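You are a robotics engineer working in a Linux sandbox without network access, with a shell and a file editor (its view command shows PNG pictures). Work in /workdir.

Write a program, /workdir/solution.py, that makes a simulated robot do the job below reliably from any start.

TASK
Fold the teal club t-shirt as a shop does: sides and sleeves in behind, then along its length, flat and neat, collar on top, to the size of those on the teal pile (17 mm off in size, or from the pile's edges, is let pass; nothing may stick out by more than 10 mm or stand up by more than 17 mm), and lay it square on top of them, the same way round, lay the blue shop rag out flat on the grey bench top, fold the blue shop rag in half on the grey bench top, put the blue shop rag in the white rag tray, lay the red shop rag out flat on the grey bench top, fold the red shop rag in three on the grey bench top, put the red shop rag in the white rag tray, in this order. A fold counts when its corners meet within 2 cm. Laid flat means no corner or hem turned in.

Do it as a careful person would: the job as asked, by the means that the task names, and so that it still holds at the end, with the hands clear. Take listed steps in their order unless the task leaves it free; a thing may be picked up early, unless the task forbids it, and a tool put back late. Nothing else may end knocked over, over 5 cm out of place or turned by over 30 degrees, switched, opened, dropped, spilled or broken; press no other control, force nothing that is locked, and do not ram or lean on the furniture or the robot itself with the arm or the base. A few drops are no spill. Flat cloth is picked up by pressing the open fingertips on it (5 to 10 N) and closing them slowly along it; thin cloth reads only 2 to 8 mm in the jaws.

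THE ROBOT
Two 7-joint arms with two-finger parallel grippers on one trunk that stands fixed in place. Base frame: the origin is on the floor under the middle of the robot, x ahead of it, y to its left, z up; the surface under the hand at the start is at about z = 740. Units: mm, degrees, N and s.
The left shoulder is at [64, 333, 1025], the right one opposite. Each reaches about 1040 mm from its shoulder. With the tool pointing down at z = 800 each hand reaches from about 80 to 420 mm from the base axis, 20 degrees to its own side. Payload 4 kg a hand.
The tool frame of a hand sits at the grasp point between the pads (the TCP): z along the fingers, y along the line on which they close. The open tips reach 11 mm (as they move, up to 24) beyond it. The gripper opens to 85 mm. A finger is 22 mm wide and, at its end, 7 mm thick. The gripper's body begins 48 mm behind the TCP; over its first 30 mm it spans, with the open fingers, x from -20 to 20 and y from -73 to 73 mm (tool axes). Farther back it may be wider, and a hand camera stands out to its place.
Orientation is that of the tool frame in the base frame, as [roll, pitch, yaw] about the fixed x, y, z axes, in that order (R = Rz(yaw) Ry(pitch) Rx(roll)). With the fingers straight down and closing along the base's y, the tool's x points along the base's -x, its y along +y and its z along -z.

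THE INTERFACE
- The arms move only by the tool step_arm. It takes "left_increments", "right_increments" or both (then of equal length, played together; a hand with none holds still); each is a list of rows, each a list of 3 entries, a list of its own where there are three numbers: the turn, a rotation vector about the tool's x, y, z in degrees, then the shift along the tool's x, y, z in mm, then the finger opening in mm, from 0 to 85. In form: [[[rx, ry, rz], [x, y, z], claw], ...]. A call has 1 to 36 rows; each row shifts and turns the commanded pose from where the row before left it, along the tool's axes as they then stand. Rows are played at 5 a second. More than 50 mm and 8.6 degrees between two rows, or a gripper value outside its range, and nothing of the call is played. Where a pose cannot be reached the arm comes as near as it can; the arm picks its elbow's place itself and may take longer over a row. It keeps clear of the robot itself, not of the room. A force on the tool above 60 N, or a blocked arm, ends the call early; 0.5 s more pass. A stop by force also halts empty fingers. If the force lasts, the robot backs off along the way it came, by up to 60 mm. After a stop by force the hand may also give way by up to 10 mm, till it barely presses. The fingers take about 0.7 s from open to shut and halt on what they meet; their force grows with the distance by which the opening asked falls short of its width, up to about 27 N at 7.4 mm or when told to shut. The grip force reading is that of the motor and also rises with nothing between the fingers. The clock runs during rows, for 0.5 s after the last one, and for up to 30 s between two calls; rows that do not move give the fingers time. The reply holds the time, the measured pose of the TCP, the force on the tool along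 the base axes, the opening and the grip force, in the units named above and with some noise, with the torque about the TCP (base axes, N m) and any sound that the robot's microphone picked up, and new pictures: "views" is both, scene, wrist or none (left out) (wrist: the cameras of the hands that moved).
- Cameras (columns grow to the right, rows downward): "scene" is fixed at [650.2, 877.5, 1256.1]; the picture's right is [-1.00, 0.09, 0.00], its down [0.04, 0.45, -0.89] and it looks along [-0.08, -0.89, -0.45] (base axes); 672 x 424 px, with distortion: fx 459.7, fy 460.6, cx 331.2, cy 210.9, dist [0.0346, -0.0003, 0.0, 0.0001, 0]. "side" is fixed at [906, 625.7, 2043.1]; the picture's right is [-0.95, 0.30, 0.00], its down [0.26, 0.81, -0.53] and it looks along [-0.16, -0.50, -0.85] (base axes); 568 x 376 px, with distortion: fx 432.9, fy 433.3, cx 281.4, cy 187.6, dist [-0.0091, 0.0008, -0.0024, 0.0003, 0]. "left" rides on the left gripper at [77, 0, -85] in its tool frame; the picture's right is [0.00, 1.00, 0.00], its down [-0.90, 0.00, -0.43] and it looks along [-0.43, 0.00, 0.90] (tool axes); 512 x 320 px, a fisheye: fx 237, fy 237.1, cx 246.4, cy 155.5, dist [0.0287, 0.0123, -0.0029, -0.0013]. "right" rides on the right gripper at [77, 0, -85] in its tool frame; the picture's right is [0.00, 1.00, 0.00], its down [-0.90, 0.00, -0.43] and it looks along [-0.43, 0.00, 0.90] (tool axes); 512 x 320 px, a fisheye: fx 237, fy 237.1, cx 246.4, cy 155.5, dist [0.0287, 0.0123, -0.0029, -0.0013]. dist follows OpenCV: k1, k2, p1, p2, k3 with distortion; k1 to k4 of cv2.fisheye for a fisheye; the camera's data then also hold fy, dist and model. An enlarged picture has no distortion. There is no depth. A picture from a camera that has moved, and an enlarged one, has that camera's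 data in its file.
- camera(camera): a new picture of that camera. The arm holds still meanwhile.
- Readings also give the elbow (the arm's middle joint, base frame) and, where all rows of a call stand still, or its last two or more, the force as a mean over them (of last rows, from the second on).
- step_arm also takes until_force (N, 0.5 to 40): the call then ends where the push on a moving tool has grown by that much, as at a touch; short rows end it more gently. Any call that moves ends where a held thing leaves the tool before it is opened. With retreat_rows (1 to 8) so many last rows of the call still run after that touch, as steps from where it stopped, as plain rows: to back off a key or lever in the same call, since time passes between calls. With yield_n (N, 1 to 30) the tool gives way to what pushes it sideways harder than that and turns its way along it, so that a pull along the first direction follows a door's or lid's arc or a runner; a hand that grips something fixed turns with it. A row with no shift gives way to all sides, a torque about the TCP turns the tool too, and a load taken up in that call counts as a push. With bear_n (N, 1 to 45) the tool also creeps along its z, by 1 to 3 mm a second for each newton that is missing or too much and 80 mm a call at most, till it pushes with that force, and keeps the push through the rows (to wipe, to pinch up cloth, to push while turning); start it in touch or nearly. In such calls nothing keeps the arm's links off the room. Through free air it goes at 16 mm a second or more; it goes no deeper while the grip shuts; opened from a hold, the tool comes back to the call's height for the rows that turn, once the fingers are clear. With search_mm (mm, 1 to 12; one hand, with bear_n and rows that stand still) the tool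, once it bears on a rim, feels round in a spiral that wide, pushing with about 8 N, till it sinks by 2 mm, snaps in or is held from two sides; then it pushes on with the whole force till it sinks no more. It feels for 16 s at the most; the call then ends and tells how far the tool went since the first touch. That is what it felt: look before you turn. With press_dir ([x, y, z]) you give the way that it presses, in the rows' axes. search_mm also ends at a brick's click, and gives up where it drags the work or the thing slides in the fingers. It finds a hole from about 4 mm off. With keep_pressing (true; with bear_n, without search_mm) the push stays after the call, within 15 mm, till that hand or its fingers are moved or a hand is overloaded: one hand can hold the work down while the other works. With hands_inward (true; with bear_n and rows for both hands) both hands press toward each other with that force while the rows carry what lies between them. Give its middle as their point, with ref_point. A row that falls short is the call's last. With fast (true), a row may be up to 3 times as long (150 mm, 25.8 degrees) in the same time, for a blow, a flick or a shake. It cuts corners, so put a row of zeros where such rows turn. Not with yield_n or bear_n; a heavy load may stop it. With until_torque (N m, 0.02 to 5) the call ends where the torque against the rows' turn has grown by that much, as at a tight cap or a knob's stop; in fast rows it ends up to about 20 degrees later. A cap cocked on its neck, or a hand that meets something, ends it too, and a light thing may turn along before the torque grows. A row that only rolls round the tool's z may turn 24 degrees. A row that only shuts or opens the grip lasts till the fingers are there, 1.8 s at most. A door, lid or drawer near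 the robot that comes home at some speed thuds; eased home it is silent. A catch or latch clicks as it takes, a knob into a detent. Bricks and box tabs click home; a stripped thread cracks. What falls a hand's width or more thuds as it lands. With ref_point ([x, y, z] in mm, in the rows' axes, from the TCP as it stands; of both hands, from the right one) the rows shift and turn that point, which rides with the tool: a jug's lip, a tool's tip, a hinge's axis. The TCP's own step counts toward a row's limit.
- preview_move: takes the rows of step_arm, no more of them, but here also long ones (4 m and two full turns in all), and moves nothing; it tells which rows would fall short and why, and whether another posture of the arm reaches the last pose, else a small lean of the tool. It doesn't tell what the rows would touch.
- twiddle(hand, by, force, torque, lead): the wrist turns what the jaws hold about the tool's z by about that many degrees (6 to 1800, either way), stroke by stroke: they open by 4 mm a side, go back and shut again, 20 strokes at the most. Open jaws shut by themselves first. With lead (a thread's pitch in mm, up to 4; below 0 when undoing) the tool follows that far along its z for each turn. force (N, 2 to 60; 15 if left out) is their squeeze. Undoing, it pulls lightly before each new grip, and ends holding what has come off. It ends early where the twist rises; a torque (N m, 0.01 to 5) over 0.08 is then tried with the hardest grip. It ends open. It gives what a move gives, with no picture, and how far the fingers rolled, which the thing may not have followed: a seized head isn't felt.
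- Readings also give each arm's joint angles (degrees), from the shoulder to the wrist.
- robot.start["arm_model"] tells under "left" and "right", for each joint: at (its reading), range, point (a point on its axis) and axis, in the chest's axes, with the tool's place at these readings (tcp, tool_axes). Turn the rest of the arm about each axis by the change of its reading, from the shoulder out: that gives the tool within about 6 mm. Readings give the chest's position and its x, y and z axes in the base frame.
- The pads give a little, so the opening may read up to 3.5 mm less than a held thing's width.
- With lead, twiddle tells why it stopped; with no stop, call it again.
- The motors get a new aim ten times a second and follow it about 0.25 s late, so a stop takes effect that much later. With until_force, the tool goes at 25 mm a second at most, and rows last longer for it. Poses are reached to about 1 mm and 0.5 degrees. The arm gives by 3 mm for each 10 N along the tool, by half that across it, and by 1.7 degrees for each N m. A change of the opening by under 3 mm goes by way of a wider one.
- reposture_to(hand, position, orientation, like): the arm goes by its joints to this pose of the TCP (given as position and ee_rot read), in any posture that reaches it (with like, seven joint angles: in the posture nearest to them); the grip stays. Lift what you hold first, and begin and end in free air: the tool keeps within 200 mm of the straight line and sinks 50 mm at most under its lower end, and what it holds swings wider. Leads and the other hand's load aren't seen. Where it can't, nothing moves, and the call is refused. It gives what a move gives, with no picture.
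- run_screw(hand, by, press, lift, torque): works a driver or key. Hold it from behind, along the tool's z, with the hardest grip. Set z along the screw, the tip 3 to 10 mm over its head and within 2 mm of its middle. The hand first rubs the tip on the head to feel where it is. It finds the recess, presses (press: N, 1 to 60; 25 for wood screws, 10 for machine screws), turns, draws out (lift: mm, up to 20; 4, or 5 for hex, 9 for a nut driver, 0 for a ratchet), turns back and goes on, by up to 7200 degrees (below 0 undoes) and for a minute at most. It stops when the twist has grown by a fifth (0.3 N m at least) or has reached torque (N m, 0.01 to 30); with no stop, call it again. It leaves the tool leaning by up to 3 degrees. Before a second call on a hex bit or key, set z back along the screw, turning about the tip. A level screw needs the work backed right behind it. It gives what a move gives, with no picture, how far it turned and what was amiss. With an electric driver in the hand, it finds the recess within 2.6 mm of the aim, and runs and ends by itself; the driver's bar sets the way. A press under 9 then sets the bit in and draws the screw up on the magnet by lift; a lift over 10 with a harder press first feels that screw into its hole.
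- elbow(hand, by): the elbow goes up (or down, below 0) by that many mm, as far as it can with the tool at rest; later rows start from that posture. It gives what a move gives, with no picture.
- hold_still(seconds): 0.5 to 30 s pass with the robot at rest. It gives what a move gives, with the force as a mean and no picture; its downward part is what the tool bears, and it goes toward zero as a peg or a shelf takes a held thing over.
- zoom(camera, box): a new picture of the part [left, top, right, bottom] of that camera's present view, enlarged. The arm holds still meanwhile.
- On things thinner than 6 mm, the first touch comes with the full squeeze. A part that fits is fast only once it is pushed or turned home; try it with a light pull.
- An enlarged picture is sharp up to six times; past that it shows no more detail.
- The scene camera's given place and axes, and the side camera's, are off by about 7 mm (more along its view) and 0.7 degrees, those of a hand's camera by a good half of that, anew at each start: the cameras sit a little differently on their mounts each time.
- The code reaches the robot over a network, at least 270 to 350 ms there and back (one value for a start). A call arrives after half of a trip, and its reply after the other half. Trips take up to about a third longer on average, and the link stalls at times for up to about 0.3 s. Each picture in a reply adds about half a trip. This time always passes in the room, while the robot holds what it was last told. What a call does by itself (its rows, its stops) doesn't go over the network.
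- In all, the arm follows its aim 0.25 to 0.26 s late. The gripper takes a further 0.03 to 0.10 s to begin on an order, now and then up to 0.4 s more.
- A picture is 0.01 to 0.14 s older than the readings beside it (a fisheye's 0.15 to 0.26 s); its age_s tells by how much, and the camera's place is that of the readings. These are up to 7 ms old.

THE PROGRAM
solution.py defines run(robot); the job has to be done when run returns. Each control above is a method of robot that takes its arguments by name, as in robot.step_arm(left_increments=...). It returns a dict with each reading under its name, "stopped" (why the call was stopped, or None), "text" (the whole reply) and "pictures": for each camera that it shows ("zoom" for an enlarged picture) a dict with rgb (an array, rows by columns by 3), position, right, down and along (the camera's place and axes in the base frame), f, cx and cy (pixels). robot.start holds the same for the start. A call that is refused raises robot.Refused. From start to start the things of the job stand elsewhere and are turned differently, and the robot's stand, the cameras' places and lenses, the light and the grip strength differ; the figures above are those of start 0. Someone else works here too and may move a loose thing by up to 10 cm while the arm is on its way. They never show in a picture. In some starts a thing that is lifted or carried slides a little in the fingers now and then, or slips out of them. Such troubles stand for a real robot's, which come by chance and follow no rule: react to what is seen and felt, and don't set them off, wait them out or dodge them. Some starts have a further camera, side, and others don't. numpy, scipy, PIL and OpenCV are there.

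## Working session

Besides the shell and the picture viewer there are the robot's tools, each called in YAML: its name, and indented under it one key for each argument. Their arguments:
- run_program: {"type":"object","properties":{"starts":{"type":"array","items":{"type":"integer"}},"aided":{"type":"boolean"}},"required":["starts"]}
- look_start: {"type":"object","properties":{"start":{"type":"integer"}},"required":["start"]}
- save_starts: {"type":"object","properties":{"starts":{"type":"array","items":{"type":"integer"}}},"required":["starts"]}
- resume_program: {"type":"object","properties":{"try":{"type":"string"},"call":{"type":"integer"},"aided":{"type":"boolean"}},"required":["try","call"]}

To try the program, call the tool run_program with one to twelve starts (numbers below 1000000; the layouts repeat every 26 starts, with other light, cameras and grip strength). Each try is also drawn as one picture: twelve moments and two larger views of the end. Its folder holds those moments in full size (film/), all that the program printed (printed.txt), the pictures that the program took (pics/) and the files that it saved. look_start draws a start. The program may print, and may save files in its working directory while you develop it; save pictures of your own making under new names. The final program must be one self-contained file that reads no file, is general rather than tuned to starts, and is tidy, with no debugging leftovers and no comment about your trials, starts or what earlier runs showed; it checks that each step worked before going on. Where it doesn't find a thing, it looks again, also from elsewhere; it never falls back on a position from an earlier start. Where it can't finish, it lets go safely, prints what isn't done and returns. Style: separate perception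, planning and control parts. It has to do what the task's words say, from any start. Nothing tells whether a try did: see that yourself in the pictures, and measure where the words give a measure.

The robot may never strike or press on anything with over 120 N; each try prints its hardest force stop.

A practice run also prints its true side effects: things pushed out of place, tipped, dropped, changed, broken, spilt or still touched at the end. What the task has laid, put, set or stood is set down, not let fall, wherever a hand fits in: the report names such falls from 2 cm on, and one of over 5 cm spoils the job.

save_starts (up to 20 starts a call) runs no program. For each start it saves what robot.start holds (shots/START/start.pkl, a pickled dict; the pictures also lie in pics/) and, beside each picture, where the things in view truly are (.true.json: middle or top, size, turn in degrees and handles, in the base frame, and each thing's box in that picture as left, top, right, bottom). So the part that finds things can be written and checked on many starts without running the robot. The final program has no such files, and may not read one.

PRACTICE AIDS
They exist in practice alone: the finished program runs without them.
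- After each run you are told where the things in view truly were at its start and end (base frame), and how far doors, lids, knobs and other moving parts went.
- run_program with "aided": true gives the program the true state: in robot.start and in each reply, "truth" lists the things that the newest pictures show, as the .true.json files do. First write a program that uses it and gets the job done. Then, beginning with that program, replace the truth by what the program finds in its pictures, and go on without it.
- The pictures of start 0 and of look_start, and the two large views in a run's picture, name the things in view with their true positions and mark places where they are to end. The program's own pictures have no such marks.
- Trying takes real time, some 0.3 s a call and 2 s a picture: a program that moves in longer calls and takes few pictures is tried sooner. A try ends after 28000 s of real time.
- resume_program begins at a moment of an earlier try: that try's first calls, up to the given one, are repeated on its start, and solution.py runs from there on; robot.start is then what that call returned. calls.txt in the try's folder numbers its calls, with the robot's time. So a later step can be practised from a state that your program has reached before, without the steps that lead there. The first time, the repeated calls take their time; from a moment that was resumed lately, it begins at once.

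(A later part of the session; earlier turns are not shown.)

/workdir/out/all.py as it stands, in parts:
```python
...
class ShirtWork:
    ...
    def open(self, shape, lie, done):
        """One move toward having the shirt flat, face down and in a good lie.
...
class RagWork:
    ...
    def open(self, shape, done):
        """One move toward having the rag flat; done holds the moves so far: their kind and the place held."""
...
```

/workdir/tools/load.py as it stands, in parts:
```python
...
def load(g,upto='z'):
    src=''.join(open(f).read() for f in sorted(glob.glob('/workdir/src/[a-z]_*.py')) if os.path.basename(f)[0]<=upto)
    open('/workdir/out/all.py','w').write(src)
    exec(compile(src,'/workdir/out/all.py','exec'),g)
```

View /workdir/out/c.png

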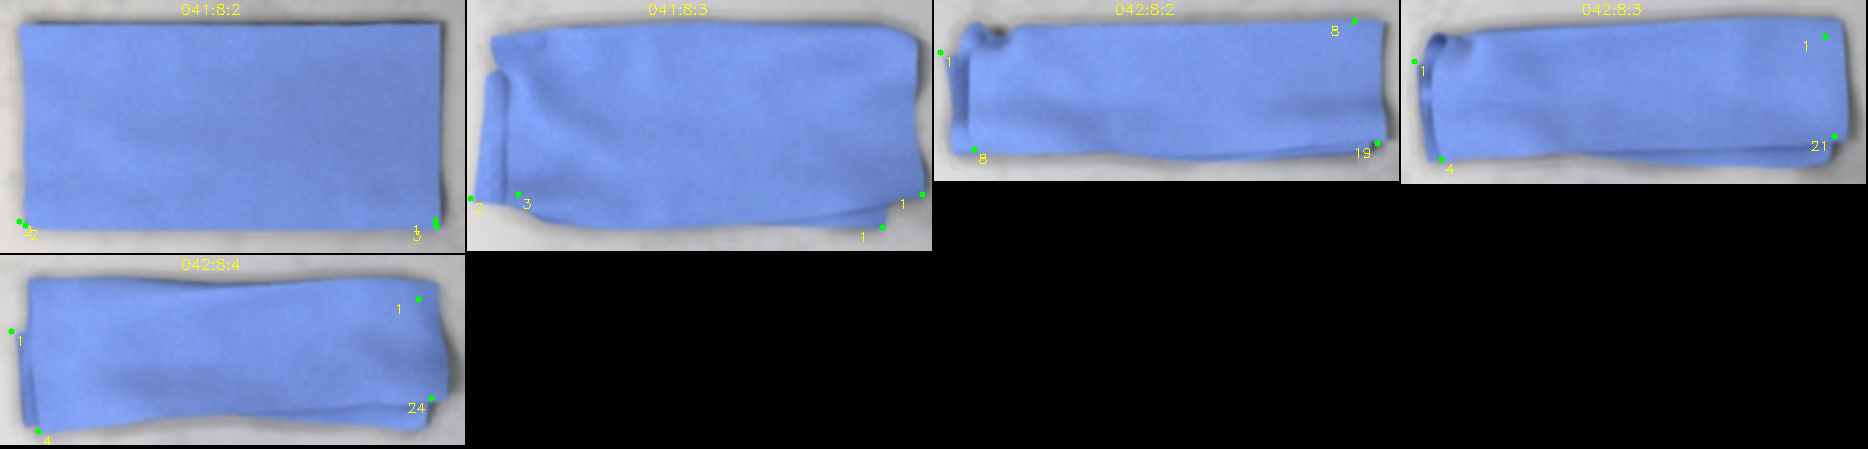

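```bash
cd /workdir; grep "^KIND\|^LOOK\|^PINCHED\|^TROUBLE" runs/026_start1/log.txt | awk '/^LOOK/{printf "\n%s %s a%s", $2,$3,$7} /^KIND/{printf " %s",$2} /^PINCHED/{printf " %s %s",$2,$3} /^TROUBLE/{printf " T"}' | tr '\n' ';'; ls runs/026_start1/o*.jpg | wc -l; python3 - <<'E'
import cv2,numpy as np,pickle
ims=[]
for s,ns in((1,range(5,33)),(7,range(4,12))):
  for n in ns:
    try: im=cv2.imread(f'runs/026_start{s}/o{n:02d}.jpg');d=pickle.load(open(f'runs/026_start{s}/s{n:02d}.pkl','rb'))
    except: continue
    m=np.unpackbits(d['mask'])[:np.prod(d['shape'])].reshape(d['shape']);c=d['corner']-np.argwhere(m).mean(0);r,k=((np.array([900,650])-c)/1.25).astype(int)
    im=np.pad(im,((200,200),(200,200),(0,0)))
    for P in d['truth']['own_corners']:
        q=((np.array([900,650])-P[:2])/1.25).astype(int)+200;cv2.circle(im,(int(q[1]),int(q[0])),4,(255,255,255),-1)
    im=im[r+200-130:r+200+130,k+200-165:k+200+165].copy();cv2.putText(im,f'{s}:{n}',(2,14),0,0.5,(0,255,255));ims.append(cv2.resize(im,(297,234)))
while len(ims)%6: ims.append(ims[0]*0)
cv2.imwrite('out/c.png',np.vstack([np.hstack(ims[i:i+6]) for i in range(0,len(ims),6)]))
E
```

```text
;1 blue a26678 3.9 ;2 blue a27809;3 teal a30418 2.5 ;4 teal a60087;5 red a17069 draw 5.9 ;6 red a42174 slant 2.8 8.9;7 red a33958 draw 2.7 ;8 red a31991 slant 3.4 2.5;9 red a29927 draw 7.3 ;10 red a25315 draw 2.2 ;11 red a40226 slant 6.8 8.6;12 red a33371 draw 2.5 ;13 red a28474 slant 3.3 2.4;14 red a23770 draw 2.6 ;15 red a30802 slant 7.3 2.5;16 red a27298 draw 2.5  T;17 red a32207 slant 7.6 7.9 T;18 red a30196 slant 8.3 2.3;19 red a24455 draw 7.3 ;20 red a33122 draw 3.2 ;21 red a21908 draw 2.3 ;22 red a33560 draw 2.9 ;23 red a34637 draw 2.8 ;24 red a33335 draw 6.9 ;25 red a28175 draw 5.6 ;26 red a27047 draw 2.6 ;27 red a28282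 draw 2.3 ;28 red a28884 draw 7.1  T;29 red a28909 draw 6.3 ;30 red a26991 draw 2.1 ;31 red a32317 draw 7.7  T;32 red a3185532
```

View /workdir/out/c.png

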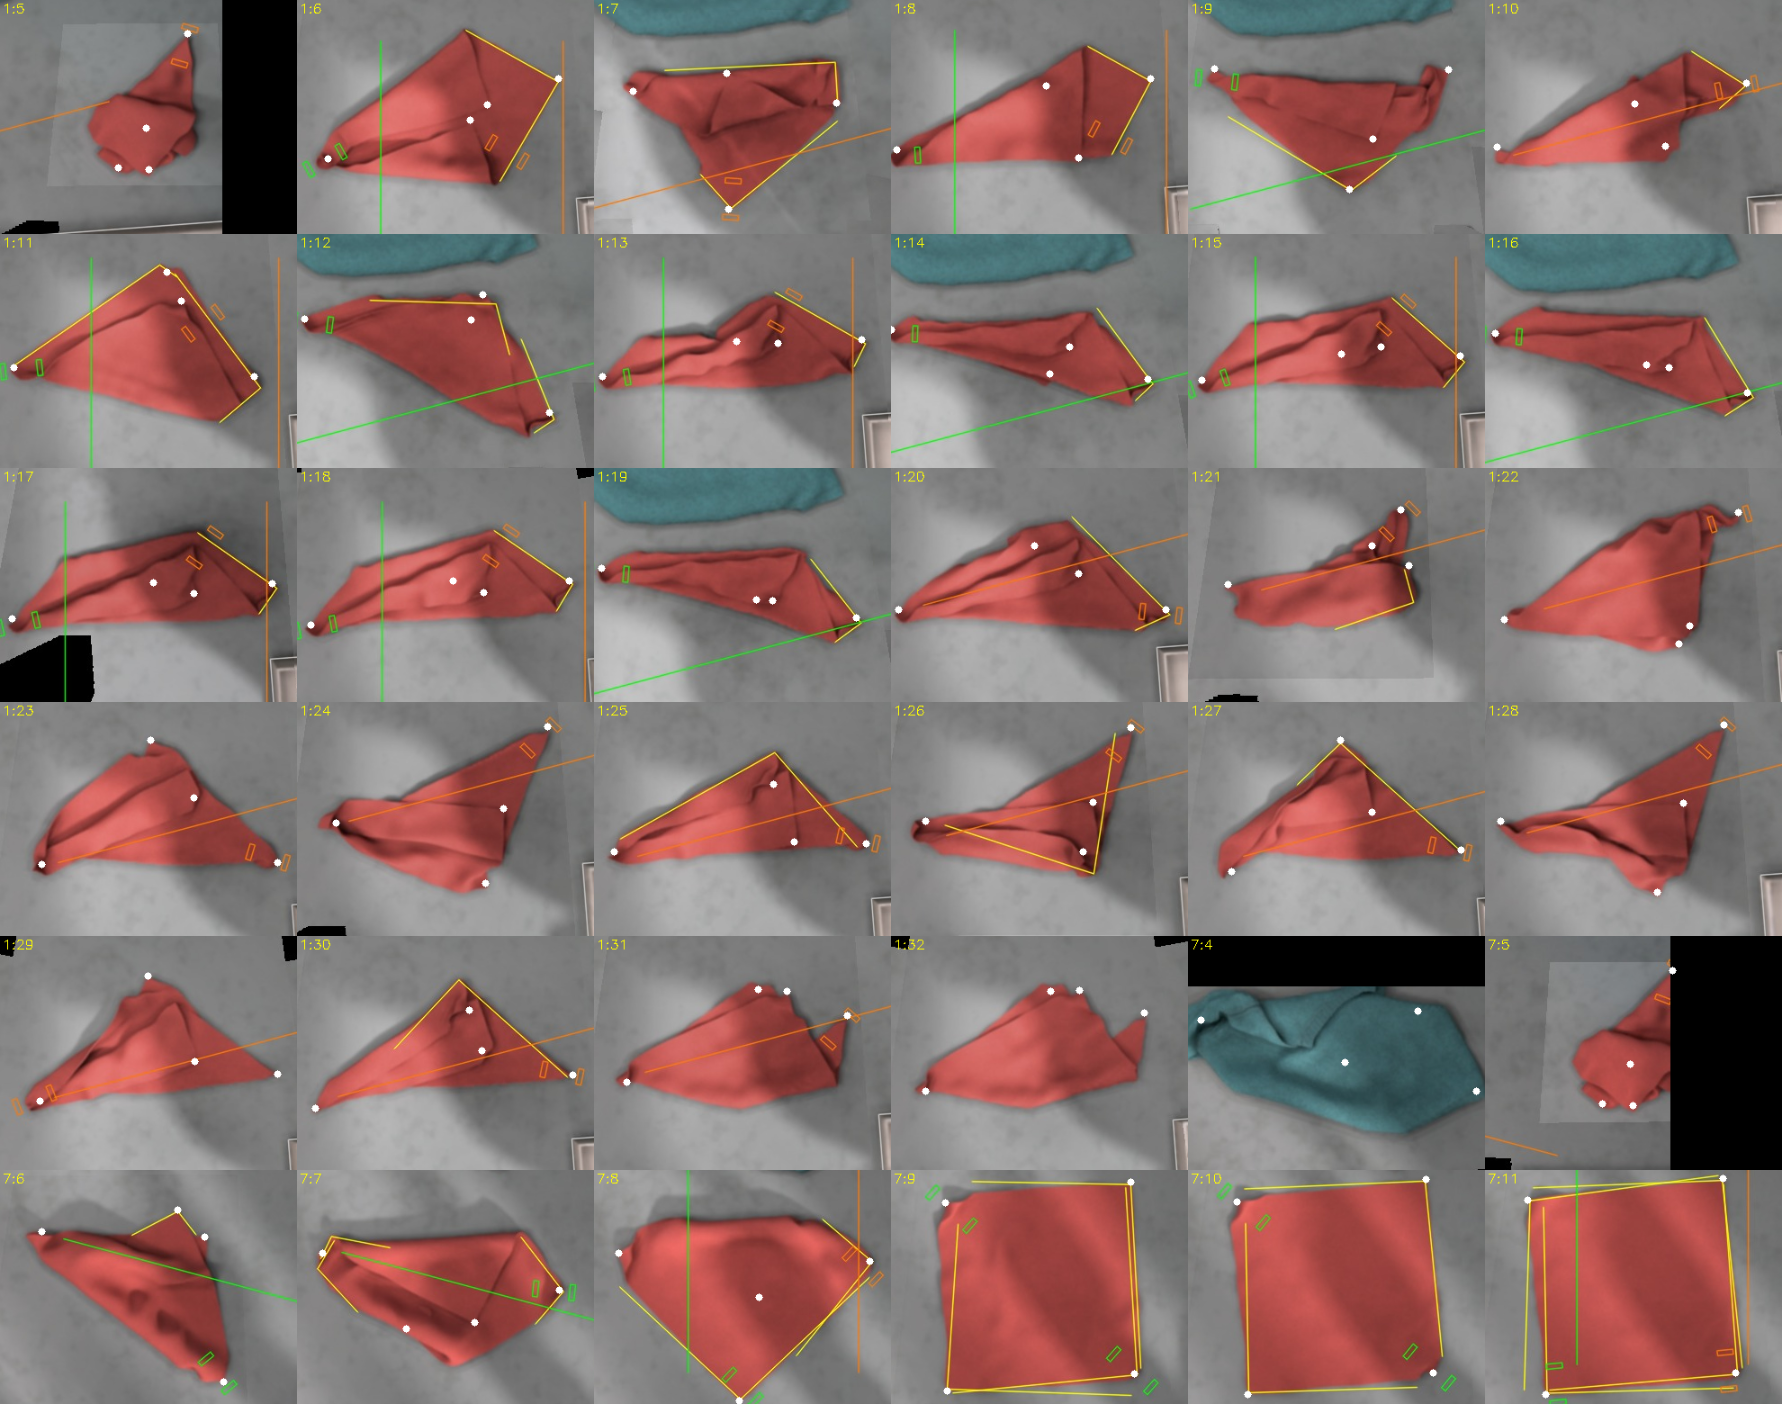

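```bash
cd /workdir; wc -l src/*.py; cat src/a_head.py src/j_moves.py src/z_dev.py
```

```text
    65 src/a_head.py
   214 src/b_kin.py
   174 src/d_cam.py
     2 src/dev_starts.py
   163 src/e_see.py
   202 src/f_fit.py
   348 src/g_plan.py
   365 src/h_ctl.py
   129 src/i_eyes.py
   139 src/j_moves.py
   282 src/k_job.py
   180 src/l_rags.py
    97 src/z_dev.py
  2360 total
import contextlib
import copy
import functools
import itertools
import math
import time

import cv2
import numpy as np
from scipy import ndimage
from scipy.optimize import least_squares, minimize
from scipy.spatial.transform import Rotation

HANDS = ("left", "right")
OTHER = {"left": "right", "right": "left"}
SIDE = {"left": 1.0, "right": -1.0}
BENCH = 740.0
TRAY_SIZE = (330.0, 200.0)
TRAY_FLOOR = BENCH + 4
TRAY_RIM = BENCH + 28
PILE_SIZE = (217.0, 179.0)
PILE_TOP = BENCH + 40
CLOTHS = {"teal": "teal t-shirt", "blue": "blue rag", "red": "red rag"}


class Trouble(Exception):
    """A step could not be carried out."""


class NoWay(Trouble):
    """The arms cannot make a move; nothing was done."""


class Untidy(Trouble):
    """A fold did not come out well; it is undone by lifting the cloth at a spot."""

    def __init__(self, flaw, shape, spot):
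        super().__init__(flaw)
        self.shape, self.spot = shape, spot


def unit(v):
    v = np.asarray(v, float)
    return v / max(np.linalg.norm(v), 1e-9)


def length(v):
    return float(np.linalg.norm(v))


def heading(v):
    return math.degrees(math.atan2(v[1], v[0]))


def direction(degrees):
    return np.array([math.cos(math.radians(degrees)), math.sin(math.radians(degrees))])


def left_of(v):
    return np.array([-v[1], v[0]])


def wrap(degrees, period=360.0):
    return (degrees + period / 2) % period - period / 2



# ======================================================================================
# The job
# ======================================================================================

def outline_points(polygon, step=40.0):
    """Points along a polygon's sides."""
    return np.concatenate([np.linspace(a, b, 1 + int(length(b - a) / step), endpoint=False)
                           for a, b in zip(polygon, np.roll(polygon, -1, 0))])


def cover_points(polygon):
    """Points along a polygon's sides, and a few within."""
    rim = outline_points(polygon)
    return np.concatenate([rim, (rim[::3] + rim.mean(0)) / 2])


def within_reach(place):
    return np.clip(place, (270, -420), (790, 560))


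class Worker:
    """The moves that the job is made of. Each returns where the cloth should then lie."""

    def __init__(self, robot):
        self.room = Room()
        self.body = Body(robot, self.room)
        self.eyes = Eyes(self.body)
        self.fingers = Fingers(self.body)

    def holds(self, move):
        if move.finger_gap(self.room) < 4:
            return None
        return plan_holds(self.body.arms, self.body.resting(), self.room, move.grips, move.stops)

    def take(self, name, moves):
        """Pinches the cloth for the first of these moves that the arms allow."""
        for move in moves:
            holds = self.holds(move)
            if holds:
                hook('plan', name, move.grips, holds, move.stops)
                with contextlib.suppress(NoWay):
                    self.fingers.pinch(holds)
                    return holds, move
        raise NoWay(f"the hands cannot {name}")

    def move(self, name, moves):
        holds, move = self.take(name, moves)
        self.fingers.carry(holds, move.stops, first=True)
        self.fingers.let_go(holds, move)
        return move.result

    def smooth(self, tip, outward, rub):
        """Strokes a corner of a cloth outward; with rub, first draws it inward, which brings out what lies under it."""
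        grip = Grip(tip - 9 * outward, outward, 62, 0, play=20)
        holds = self.holds(Move([grip], [Stop(grip.spot, BENCH + 50)], outward, 0))
        if holds:
            hook('plan', 'iron%d' % rub, [grip], holds, holds[0].stops)
            self.fingers.smooth(holds[0], [(inner, 8) for inner in (*range(-5, -45, -8), *range(-45, 20, 8))] if rub
                                else [(-31, opening) for opening in range(8, 63, 6)])

    def pat(self, spots, floor):
        """Pats a cloth flat at these spots."""
        stops = [Stop(spot, floor + height) for spot in spots for height in (47, V['plow'], V['plow'], 47)]
        holds = self.holds(Move([Grip(spots[0], (0, 1), 2, 0, play=60, floor=floor + 45)], stops, (0, 1), 0))
        if holds:
            hook('plan', 'pat', [holds[0].grip], holds, stops)
            self.fingers.pat(holds[0], stops)

    def draw_out(self, cloth, shape, grips, hang, home, bearings):
        """Lifts a cloth by the first of these grips that a hand can take, and lays it down drawn out long."""
        footprint = cover_points(np.array([(0, 30), (0, -30), (-hang / 2, -110), (-hang, -80), (-hang, 80), (-hang / 2, 110)]))

        def bother(places, bearing):
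            return 0.3 * np.linalg.norm(places - direction(bearing) * hang / 2 - home, axis=1)

        def moves():
            placings = list(itertools.islice(self.room.placings(cloth, footprint, bearings, bother), 8))
            for some in (placings[:4], placings[4:]):
                for grip, (end, bearing, _) in itertools.product(grips, some):
                    above = within_reach(end - direction(bearing) * (hang + V['drag1']))
                    stops = hang_stops([grip], shape.centre, hang + grip.floor - BENCH, above[None], 0)
                    stops += lay_stops(end[None], bearing, length(end - above), 0)
                    yield Move([grip], stops, direction(bearing), 20, result=(end + rotated(footprint, bearing), end))

        return self.move(f"draw the {CLOTHS[cloth]} out", moves())

    def lay_out(self, cloth, shape, grips, footprint, home, lead=None, wanted=None, targets=None, span=None, unroll=False, most=None):
        """Lifts a cloth by two grips, draws it taut and lays it down with the grips ahead.

        The footprint is the cloth as it should lie behind the grips. lead is the way that the cloth
        must go, as it lies now, for the right face to come up, and wanted is the best bearing.
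        targets, if given, are the only places and bearings to choose from.
        """
        hang, middle = -footprint[:, 0].min(), (footprint.min(0) + footprint.max(0)) / 2
        gap = grips[0].held - grips[1].held
        line, span, footprint = unit(gap), span or length(gap), cover_points(footprint)

        def turn_for(bearing):
            if lead is None:
                return wrap(bearing - heading(left_of(line)), 180)
            return wrap(bearing - heading(left_of(line) * np.sign(left_of(line) @ lead)))

        def crosses(bearing):
            apart = [rotated(gap, turn)[1] for turn in np.linspace(0, turn_for(bearing), 9)]
            return min(apart) < -115 and max(apart) > 115

        def bother(places, bearing):
            behind = places - direction(bearing) * (hang + 20)
            askew = abs(wrap(bearing, 180)) * 0.8 if wanted is None else abs(wrap(bearing - wanted)) * 1.5
            return (0.3 * np.linalg.norm(places + rotated(middle, bearing) - home, axis=1) + askew
                    + 0.6 * np.linalg.norm(behind - within_reach(behind), axis=1)
                    + 0.6 * np.linalg.norm(places - np.clip(places, (300, -300), (680, 330)), axis=1)
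                    + 4 * max(abs(turn_for(bearing)) - 100, 0) + 1000 * crosses(bearing))

        def planned(end, bearing, width):
            turn, way = turn_for(bearing), direction(bearing)
            above = within_reach(end - way * (hang + V['drag2']))
            apart = np.outer((0.5, -0.5), rotated(line, turn))
            stops = hang_stops(grips, shape.centre, hang + grips[0].floor - BENCH, above + apart * min(span - 8, length(gap) + 30), turn)
            stops += [Stop(above + apart * width, stops[-1].heights, turn)]
            stops += lay_stops(end + apart * width, bearing, length(end - above), turn)
            return Move(grips, stops, [unit(way + side) for side in apart], V['uforth'] if unroll else V['wipe'], unroll, (end, bearing))

        if not self.holds(Move(grips, [Stop([grip.held for grip in grips], PILE_TOP + 60)], line, 0)):
            targets = []
        elif targets is None:
            targets = itertools.islice(self.room.placings(cloth, footprint, range(0, 360, 15), bother), 10)
        holds, move = self.take(f"lay the {CLOTHS[cloth]} out", (
            planned(end, bearing, span) for end, bearing, *_ in targets if abs(turn_for(bearing)) < 135 and not crosses(bearing)))
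        end, bearing = move.result
        self.fingers.carry(holds, move.stops[:-3], first=True)
        width = self.fingers.stretch(holds, most or span + 70) - V['slack']
        hook('span', span, width)
        move = planned(end, bearing, width)
        self.fingers.carry(holds, move.stops[-3:])
        self.fingers.let_go(holds, move)
        return end + rotated(footprint, bearing)


import pickle,traceback,os
np.set_printoptions(precision=1,suppress=True,linewidth=170)
V=dict(n=6,press=7,flean=30,tlean=25,tlow=4,wipe=20,taut=1.5,slack=14,drag1=140,drag2=70,drag3=8,U=165,snap=False,film=False,
 arc=((0.15, 0.42, 0), (0.5, 0.8, 0), (0.78, 0.66, 0.5), (0.94, 0.33, 1), (1.0, 0.0, 1)),moves=14,hints=((1,0),(-1,0),(0,1),(0,-1)),rin=13,rw=42,rlean=30,rdrag=35,rlow=8,zb=-10,zf=4,zslide=0,cslack=1,cin=0,cdiag=0,stack=0,cdrag=0,coff=0,cw=36,cd=24,cs=85,back=8,cforth=2,cunroll=True,
 farea=71000,blunt=1.5,rfloor=5,uback=10,uforth=12,kpress=5,sc=14,hw=44,hd=34,offd=120,var='',dip=3,cslide=1,how='near',iron=10,easy=8,rwipe=20,rrise=1,clean=0,copen=30,crise=1,ipress=4,idip=0,plow=6,
 cuff=136,hemd=415,bulge=3,taper=3,sfloor=2,sw=36,sd=28,swipe=20,sslide=0,sleast=1.85,sopen=20,srise=1,slean=30,hemw=66,L=230,hbulge=6,hfloor=8,mw=40,md=32,mwipe=20,mslide=0,W=185,W2=185,first=12,pw=44,pd=34,ps=62,pslide=0,pdip=0,pback=8,pfloor=6,pwipe=30,
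 sflat=0.95,lw=37,ld=29,ew=40,dw=38,clear=False,pat1=False)
NAMES=dict(teal='teal club t-shirt',blue='blue shop rag',red='red shop rag')
LOG=open('log.txt','w');D=dict(n=0,k=0)
def log(*a): print(*a,file=LOG,flush=True)
class Spy:
    def __init__(s,r): s.r=r;s.start=r.start;s.Refused=r.Refused;s.n=0;s.t=0;s.truth={}
    def __getattr__(s,name):
        def f(**k):
            t=time.time();rep=getattr(s.r,name)(**k);s.n+=1;s.t=rep.get('t') or s.t
            for th in rep.get('truth') or []: s.truth[th['name']+('_top' if 'top' in th else '')]=th
            hs=[h for h in HANDS if h+'_increments' in k or k.get('hand')==h]
            odd=[l[:150] for l in rep['text'].split('\n') if ':' not in l[:24] and 'allow a turn' not in l and name not in('camera','zoom')]
            log('  #%d'%s.n,name,len(k.get(hs[0]+'_increments',[])) if hs else k.get('camera'),{a:b for a,b in k.items() if a in('bear_n','until_force','fast')} or '','t',rep.get('t') or '',*['%s %s F%s w%s q%s'%(h[0],np.round(rep[h+'_position']).astype(int),np.array(rep[h+'_force']),rep[h+'_width'],np.round(rep[h+'_joint angles'][:3]).astype(int)) for h in hs if h+'_position' in rep],*odd)
            return rep
        return f
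def shown(s):
    c=s.colours;g=c[...,0]-(c[...,1]+c[...,2])/3+4.9
    return np.ascontiguousarray((np.clip(np.exp(np.stack([g+c[...,2],g,g+c[...,1]],-1))-3,0,255)*(s.merit>0)[...,None]).astype(np.uint8))
DG=Grid((200,-450),(900,650),1.25)
def poly(P,col=(0,255,255),closed=True): cv2.polylines(D['im'],[(DG.index(np.array(P))[:,::-1]*8).astype(np.int32)],closed,col,1,cv2.LINE_AA,3)
def text(t,row=0): cv2.putText(D['im'],t,(8,60+26*row),0,0.8,(255,255,255),2)
def save(): cv2.imwrite('o%02d.jpg'%D['n'],D['im'],[cv2.IMWRITE_JPEG_QUALITY,92])
def SCENE(J):
    if 'scene' not in D: D['scene']=J.body.robot.camera(camera='scene')['pictures']['scene']
    return D['scene']
def survey(J,key=None):
    f='/workdir/out/survey_%s.pkl'%key
    if key and os.path.exists(f):
        d=pickle.load(open(f,'rb'));E=J.eyes;E.mounts,E.colours=d['m'],d['c'];E.sample=E.view('left',d['p']);R=J.room;R.left,R.right=d['lr'];R.pile,R.tray=Box(*d['pile']),Box(*d['tray']);return
    J.eyes.survey();R=J.room
    if key: pickle.dump(dict(m=J.eyes.mounts,c=J.eyes.colours,p=J.body.picture('left'),lr=(R.left,R.right),pile=(R.pile.centre,R.pile.axis,R.pile.size),tray=(R.tray.centre,R.tray.axis,R.tray.size)),open(f,'wb'))
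def hook(kind,*a):
    J=D['J'];R=D['R']
    if kind=='look':
        cloth,shape,views=a;D['n']+=1;D['im']=shown(Sight(DG,shape.sight.z,views));t=R.truth.get(NAMES[cloth])
        log('LOOK',D['n'],cloth,'t',R.t,'area %.0f'%shape.area,'views',len(views),*([t['own_corners'],t.get('neck'),'open',t['lies_open'],'top',t['top_z']] if t else []))
        if cloth=='teal' and shape.sight.z>780: log('PILE',[v for k,v in R.truth.items() if 'folded' in k])
        if t: text('top %d open %.2f'%(t['top_z']-740,t['lies_open']),1)
        for b in (J.room.pile,J.room.tray): poly(b.outline(),(200,200,200))
        s=shape.sight;pickle.dump(dict(cloth=cloth,corner=s.grid.corner,z=s.z,colours=cv2.imencode('.jpg',shown(s),[cv2.IMWRITE_JPEG_QUALITY,96])[1],mask=np.packbits(shape.mask),shape=s.grid.shape,truth=t),open('s%02d.pkl'%D['n'],'wb'))
        save()
    elif kind=='fit':
        shape,lie,flat,creased=a;log('FIT flat %.3f creased %.3f'%(flat.score,creased.score),shape.printed)
        text('%.2f %.2f'%(flat.score,creased.score))
        if lie.score>0.8:
            P=lie.spread(lie.pattern);poly(P)
            if lie.creased: poly(lie.mirror(P),(255,0,255))
        save()
    elif kind=='corners':
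        for c in a[0].corners():
            poly([c.tip+c.ways[0]*c.runs[0],c.tip,c.tip+c.ways[1]*c.runs[1]],closed=False)
        log('CORNERS',*['%s %.0f %s'%(c.tip.round(),c.flaw,np.round(c.runs)) for c in a[0].corners()]);save()
    elif kind=='box':
        log('BOX',a[0].centre,'%.1f'%heading(a[0].axis),a[0].size,*a[1:]);poly(a[0].outline());text('%d x %d'%tuple(a[0].size));save()
    elif kind=='plan':
        name,grips,holds,stops=a
        log('PLAN',name,'#%d'%R.n,*['%s %s %s -> %s %s'%(h.hand[0],h.grip.edge.round(),h.pinch[3:].round(),stops[-1].places[h.index].round(),h.pose(stops[-1])[3:].round()) for h in holds]);text(name,2)
        P=np.array([(*h.grip.edge,740) for h in holds]+[(*stops[-1].places[h.index],740) for h in holds]);D['focus']=np.vstack([P+(50,0,0),P-(50,0,0),P+(0,0,140)])
        for h in holds:
            t=h.pinch[:3]+tool_axes(h.pinch)@fingertips(h.grip.opening);c=direction(h.pinch[3]+90);col=(0,255,0) if h.hand=='left' else (0,120,255)
            for sg in(1,-1): poly(Box(t[:2]+sg*c*(h.grip.opening/2+3.5),c,(7,22)).outline(),col)
            poly([s.places[h.index] for s in stops[-3:]],col,False)
        save()
    elif callable(V.get(kind)): V[kind](*a)
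    elif kind=='strip': pass
    elif kind in('hover','pinched','laid','released','film'):
        if kind in('pinched','laid'): log(kind.upper(),*[J.body.width(h.hand) for h in a[0]])
        if V['film'] and kind!='hover':
            P=D['focus'];c=SCENE(J);q=(P-c['position'])@np.array([c['right'],c['down'],c['along']]).T;px=q[:,:2]/q[:,2:]*c['f']+(c['cx'],c['cy'])
            lo,hi=np.clip(px.min(0),0,(600,380)),np.clip(px.max(0),30,(671,423));im=J.body.robot.zoom(camera='scene',box=[int(v) for v in(*lo,*hi)])['pictures']['zoom']['rgb'][...,::-1]
            im=cv2.resize(im,(480,int(480*im.shape[0]/im.shape[1])),interpolation=cv2.INTER_AREA);cv2.putText(im,'%d %s'%(D['n'],kind),(2,30),0,0.5,(0,255,255));D['f']=D.get('f',0)+1;cv2.imwrite('f%02d.jpg'%D['f'],im)
        if V['snap'] and kind!='hover':
            for h in [x.hand for x in a[0]][:int(V['snap'])]: p=J.body.picture(h);D['k']+=1;im=p['rgb'][70:290,136:356,::-1].copy();cv2.putText(im,'%d %s %s'%(D['n'],kind,h),(2,12),0,0.4,(0,255,255));cv2.imwrite('w%02d.jpg'%D['k'],im)
    else: log(kind.upper(),*a)
def closeup(place,label,half=45,z=BENCH+3):
    J=D['J'];hand='left' if place[1]>0 else 'right';arm=J.body.arms[hand];yaw=J.body.pose(hand)[3]
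    pose=arm.posed((*place,z+75),yaw);pose[:2]-=(tool_axes(pose)@(45,0,0))[:2]
    if length(J.body.pose(hand)[:3]-pose[:3])<130: J.body.go({hand:[pose]},openings={hand:85})
    else: J.body.travel({hand:pose},{hand:85})
    g=Grid.around([place],half,half/150);v=J.eyes.closer(hand,J.eyes.sample.from_pose(J.body.pose(hand)),Box(place,(1,0),(2*half,2*half)).outline(),z)
    im=np.clip(v.top(g,z)[0][...,::-1]*1.3,0,255).astype(np.uint8).copy();cv2.putText(im,label,(2,30),0,0.5,(0,255,255));D['k']+=1;cv2.imwrite('w%02d.jpg'%D['k'],im)
def run(robot):
    D['start']=STARTS.get(tuple(int(v) for v in robot.start['pictures'].get('scene',{'position':[0,0]})['position'][:2]))
    D['R']=Spy(robot);log('KEYS',list(robot.start),os.getcwd(),time.time())
    if 'arm_model' not in robot.start or 'left_position' not in robot.start:
        r=robot.hold_still(seconds=0.5);D['R'].start={'chest position':[0.1,-0.1,1024.8],**robot.start,**r,'arm_model':MODEL};D['t0']=r['t']
    D['J']=Worker(D['R'])
    try: main(D['J'],D['start'])
    except Exception: log(traceback.format_exc());print(traceback.format_exc()[-200:])
```

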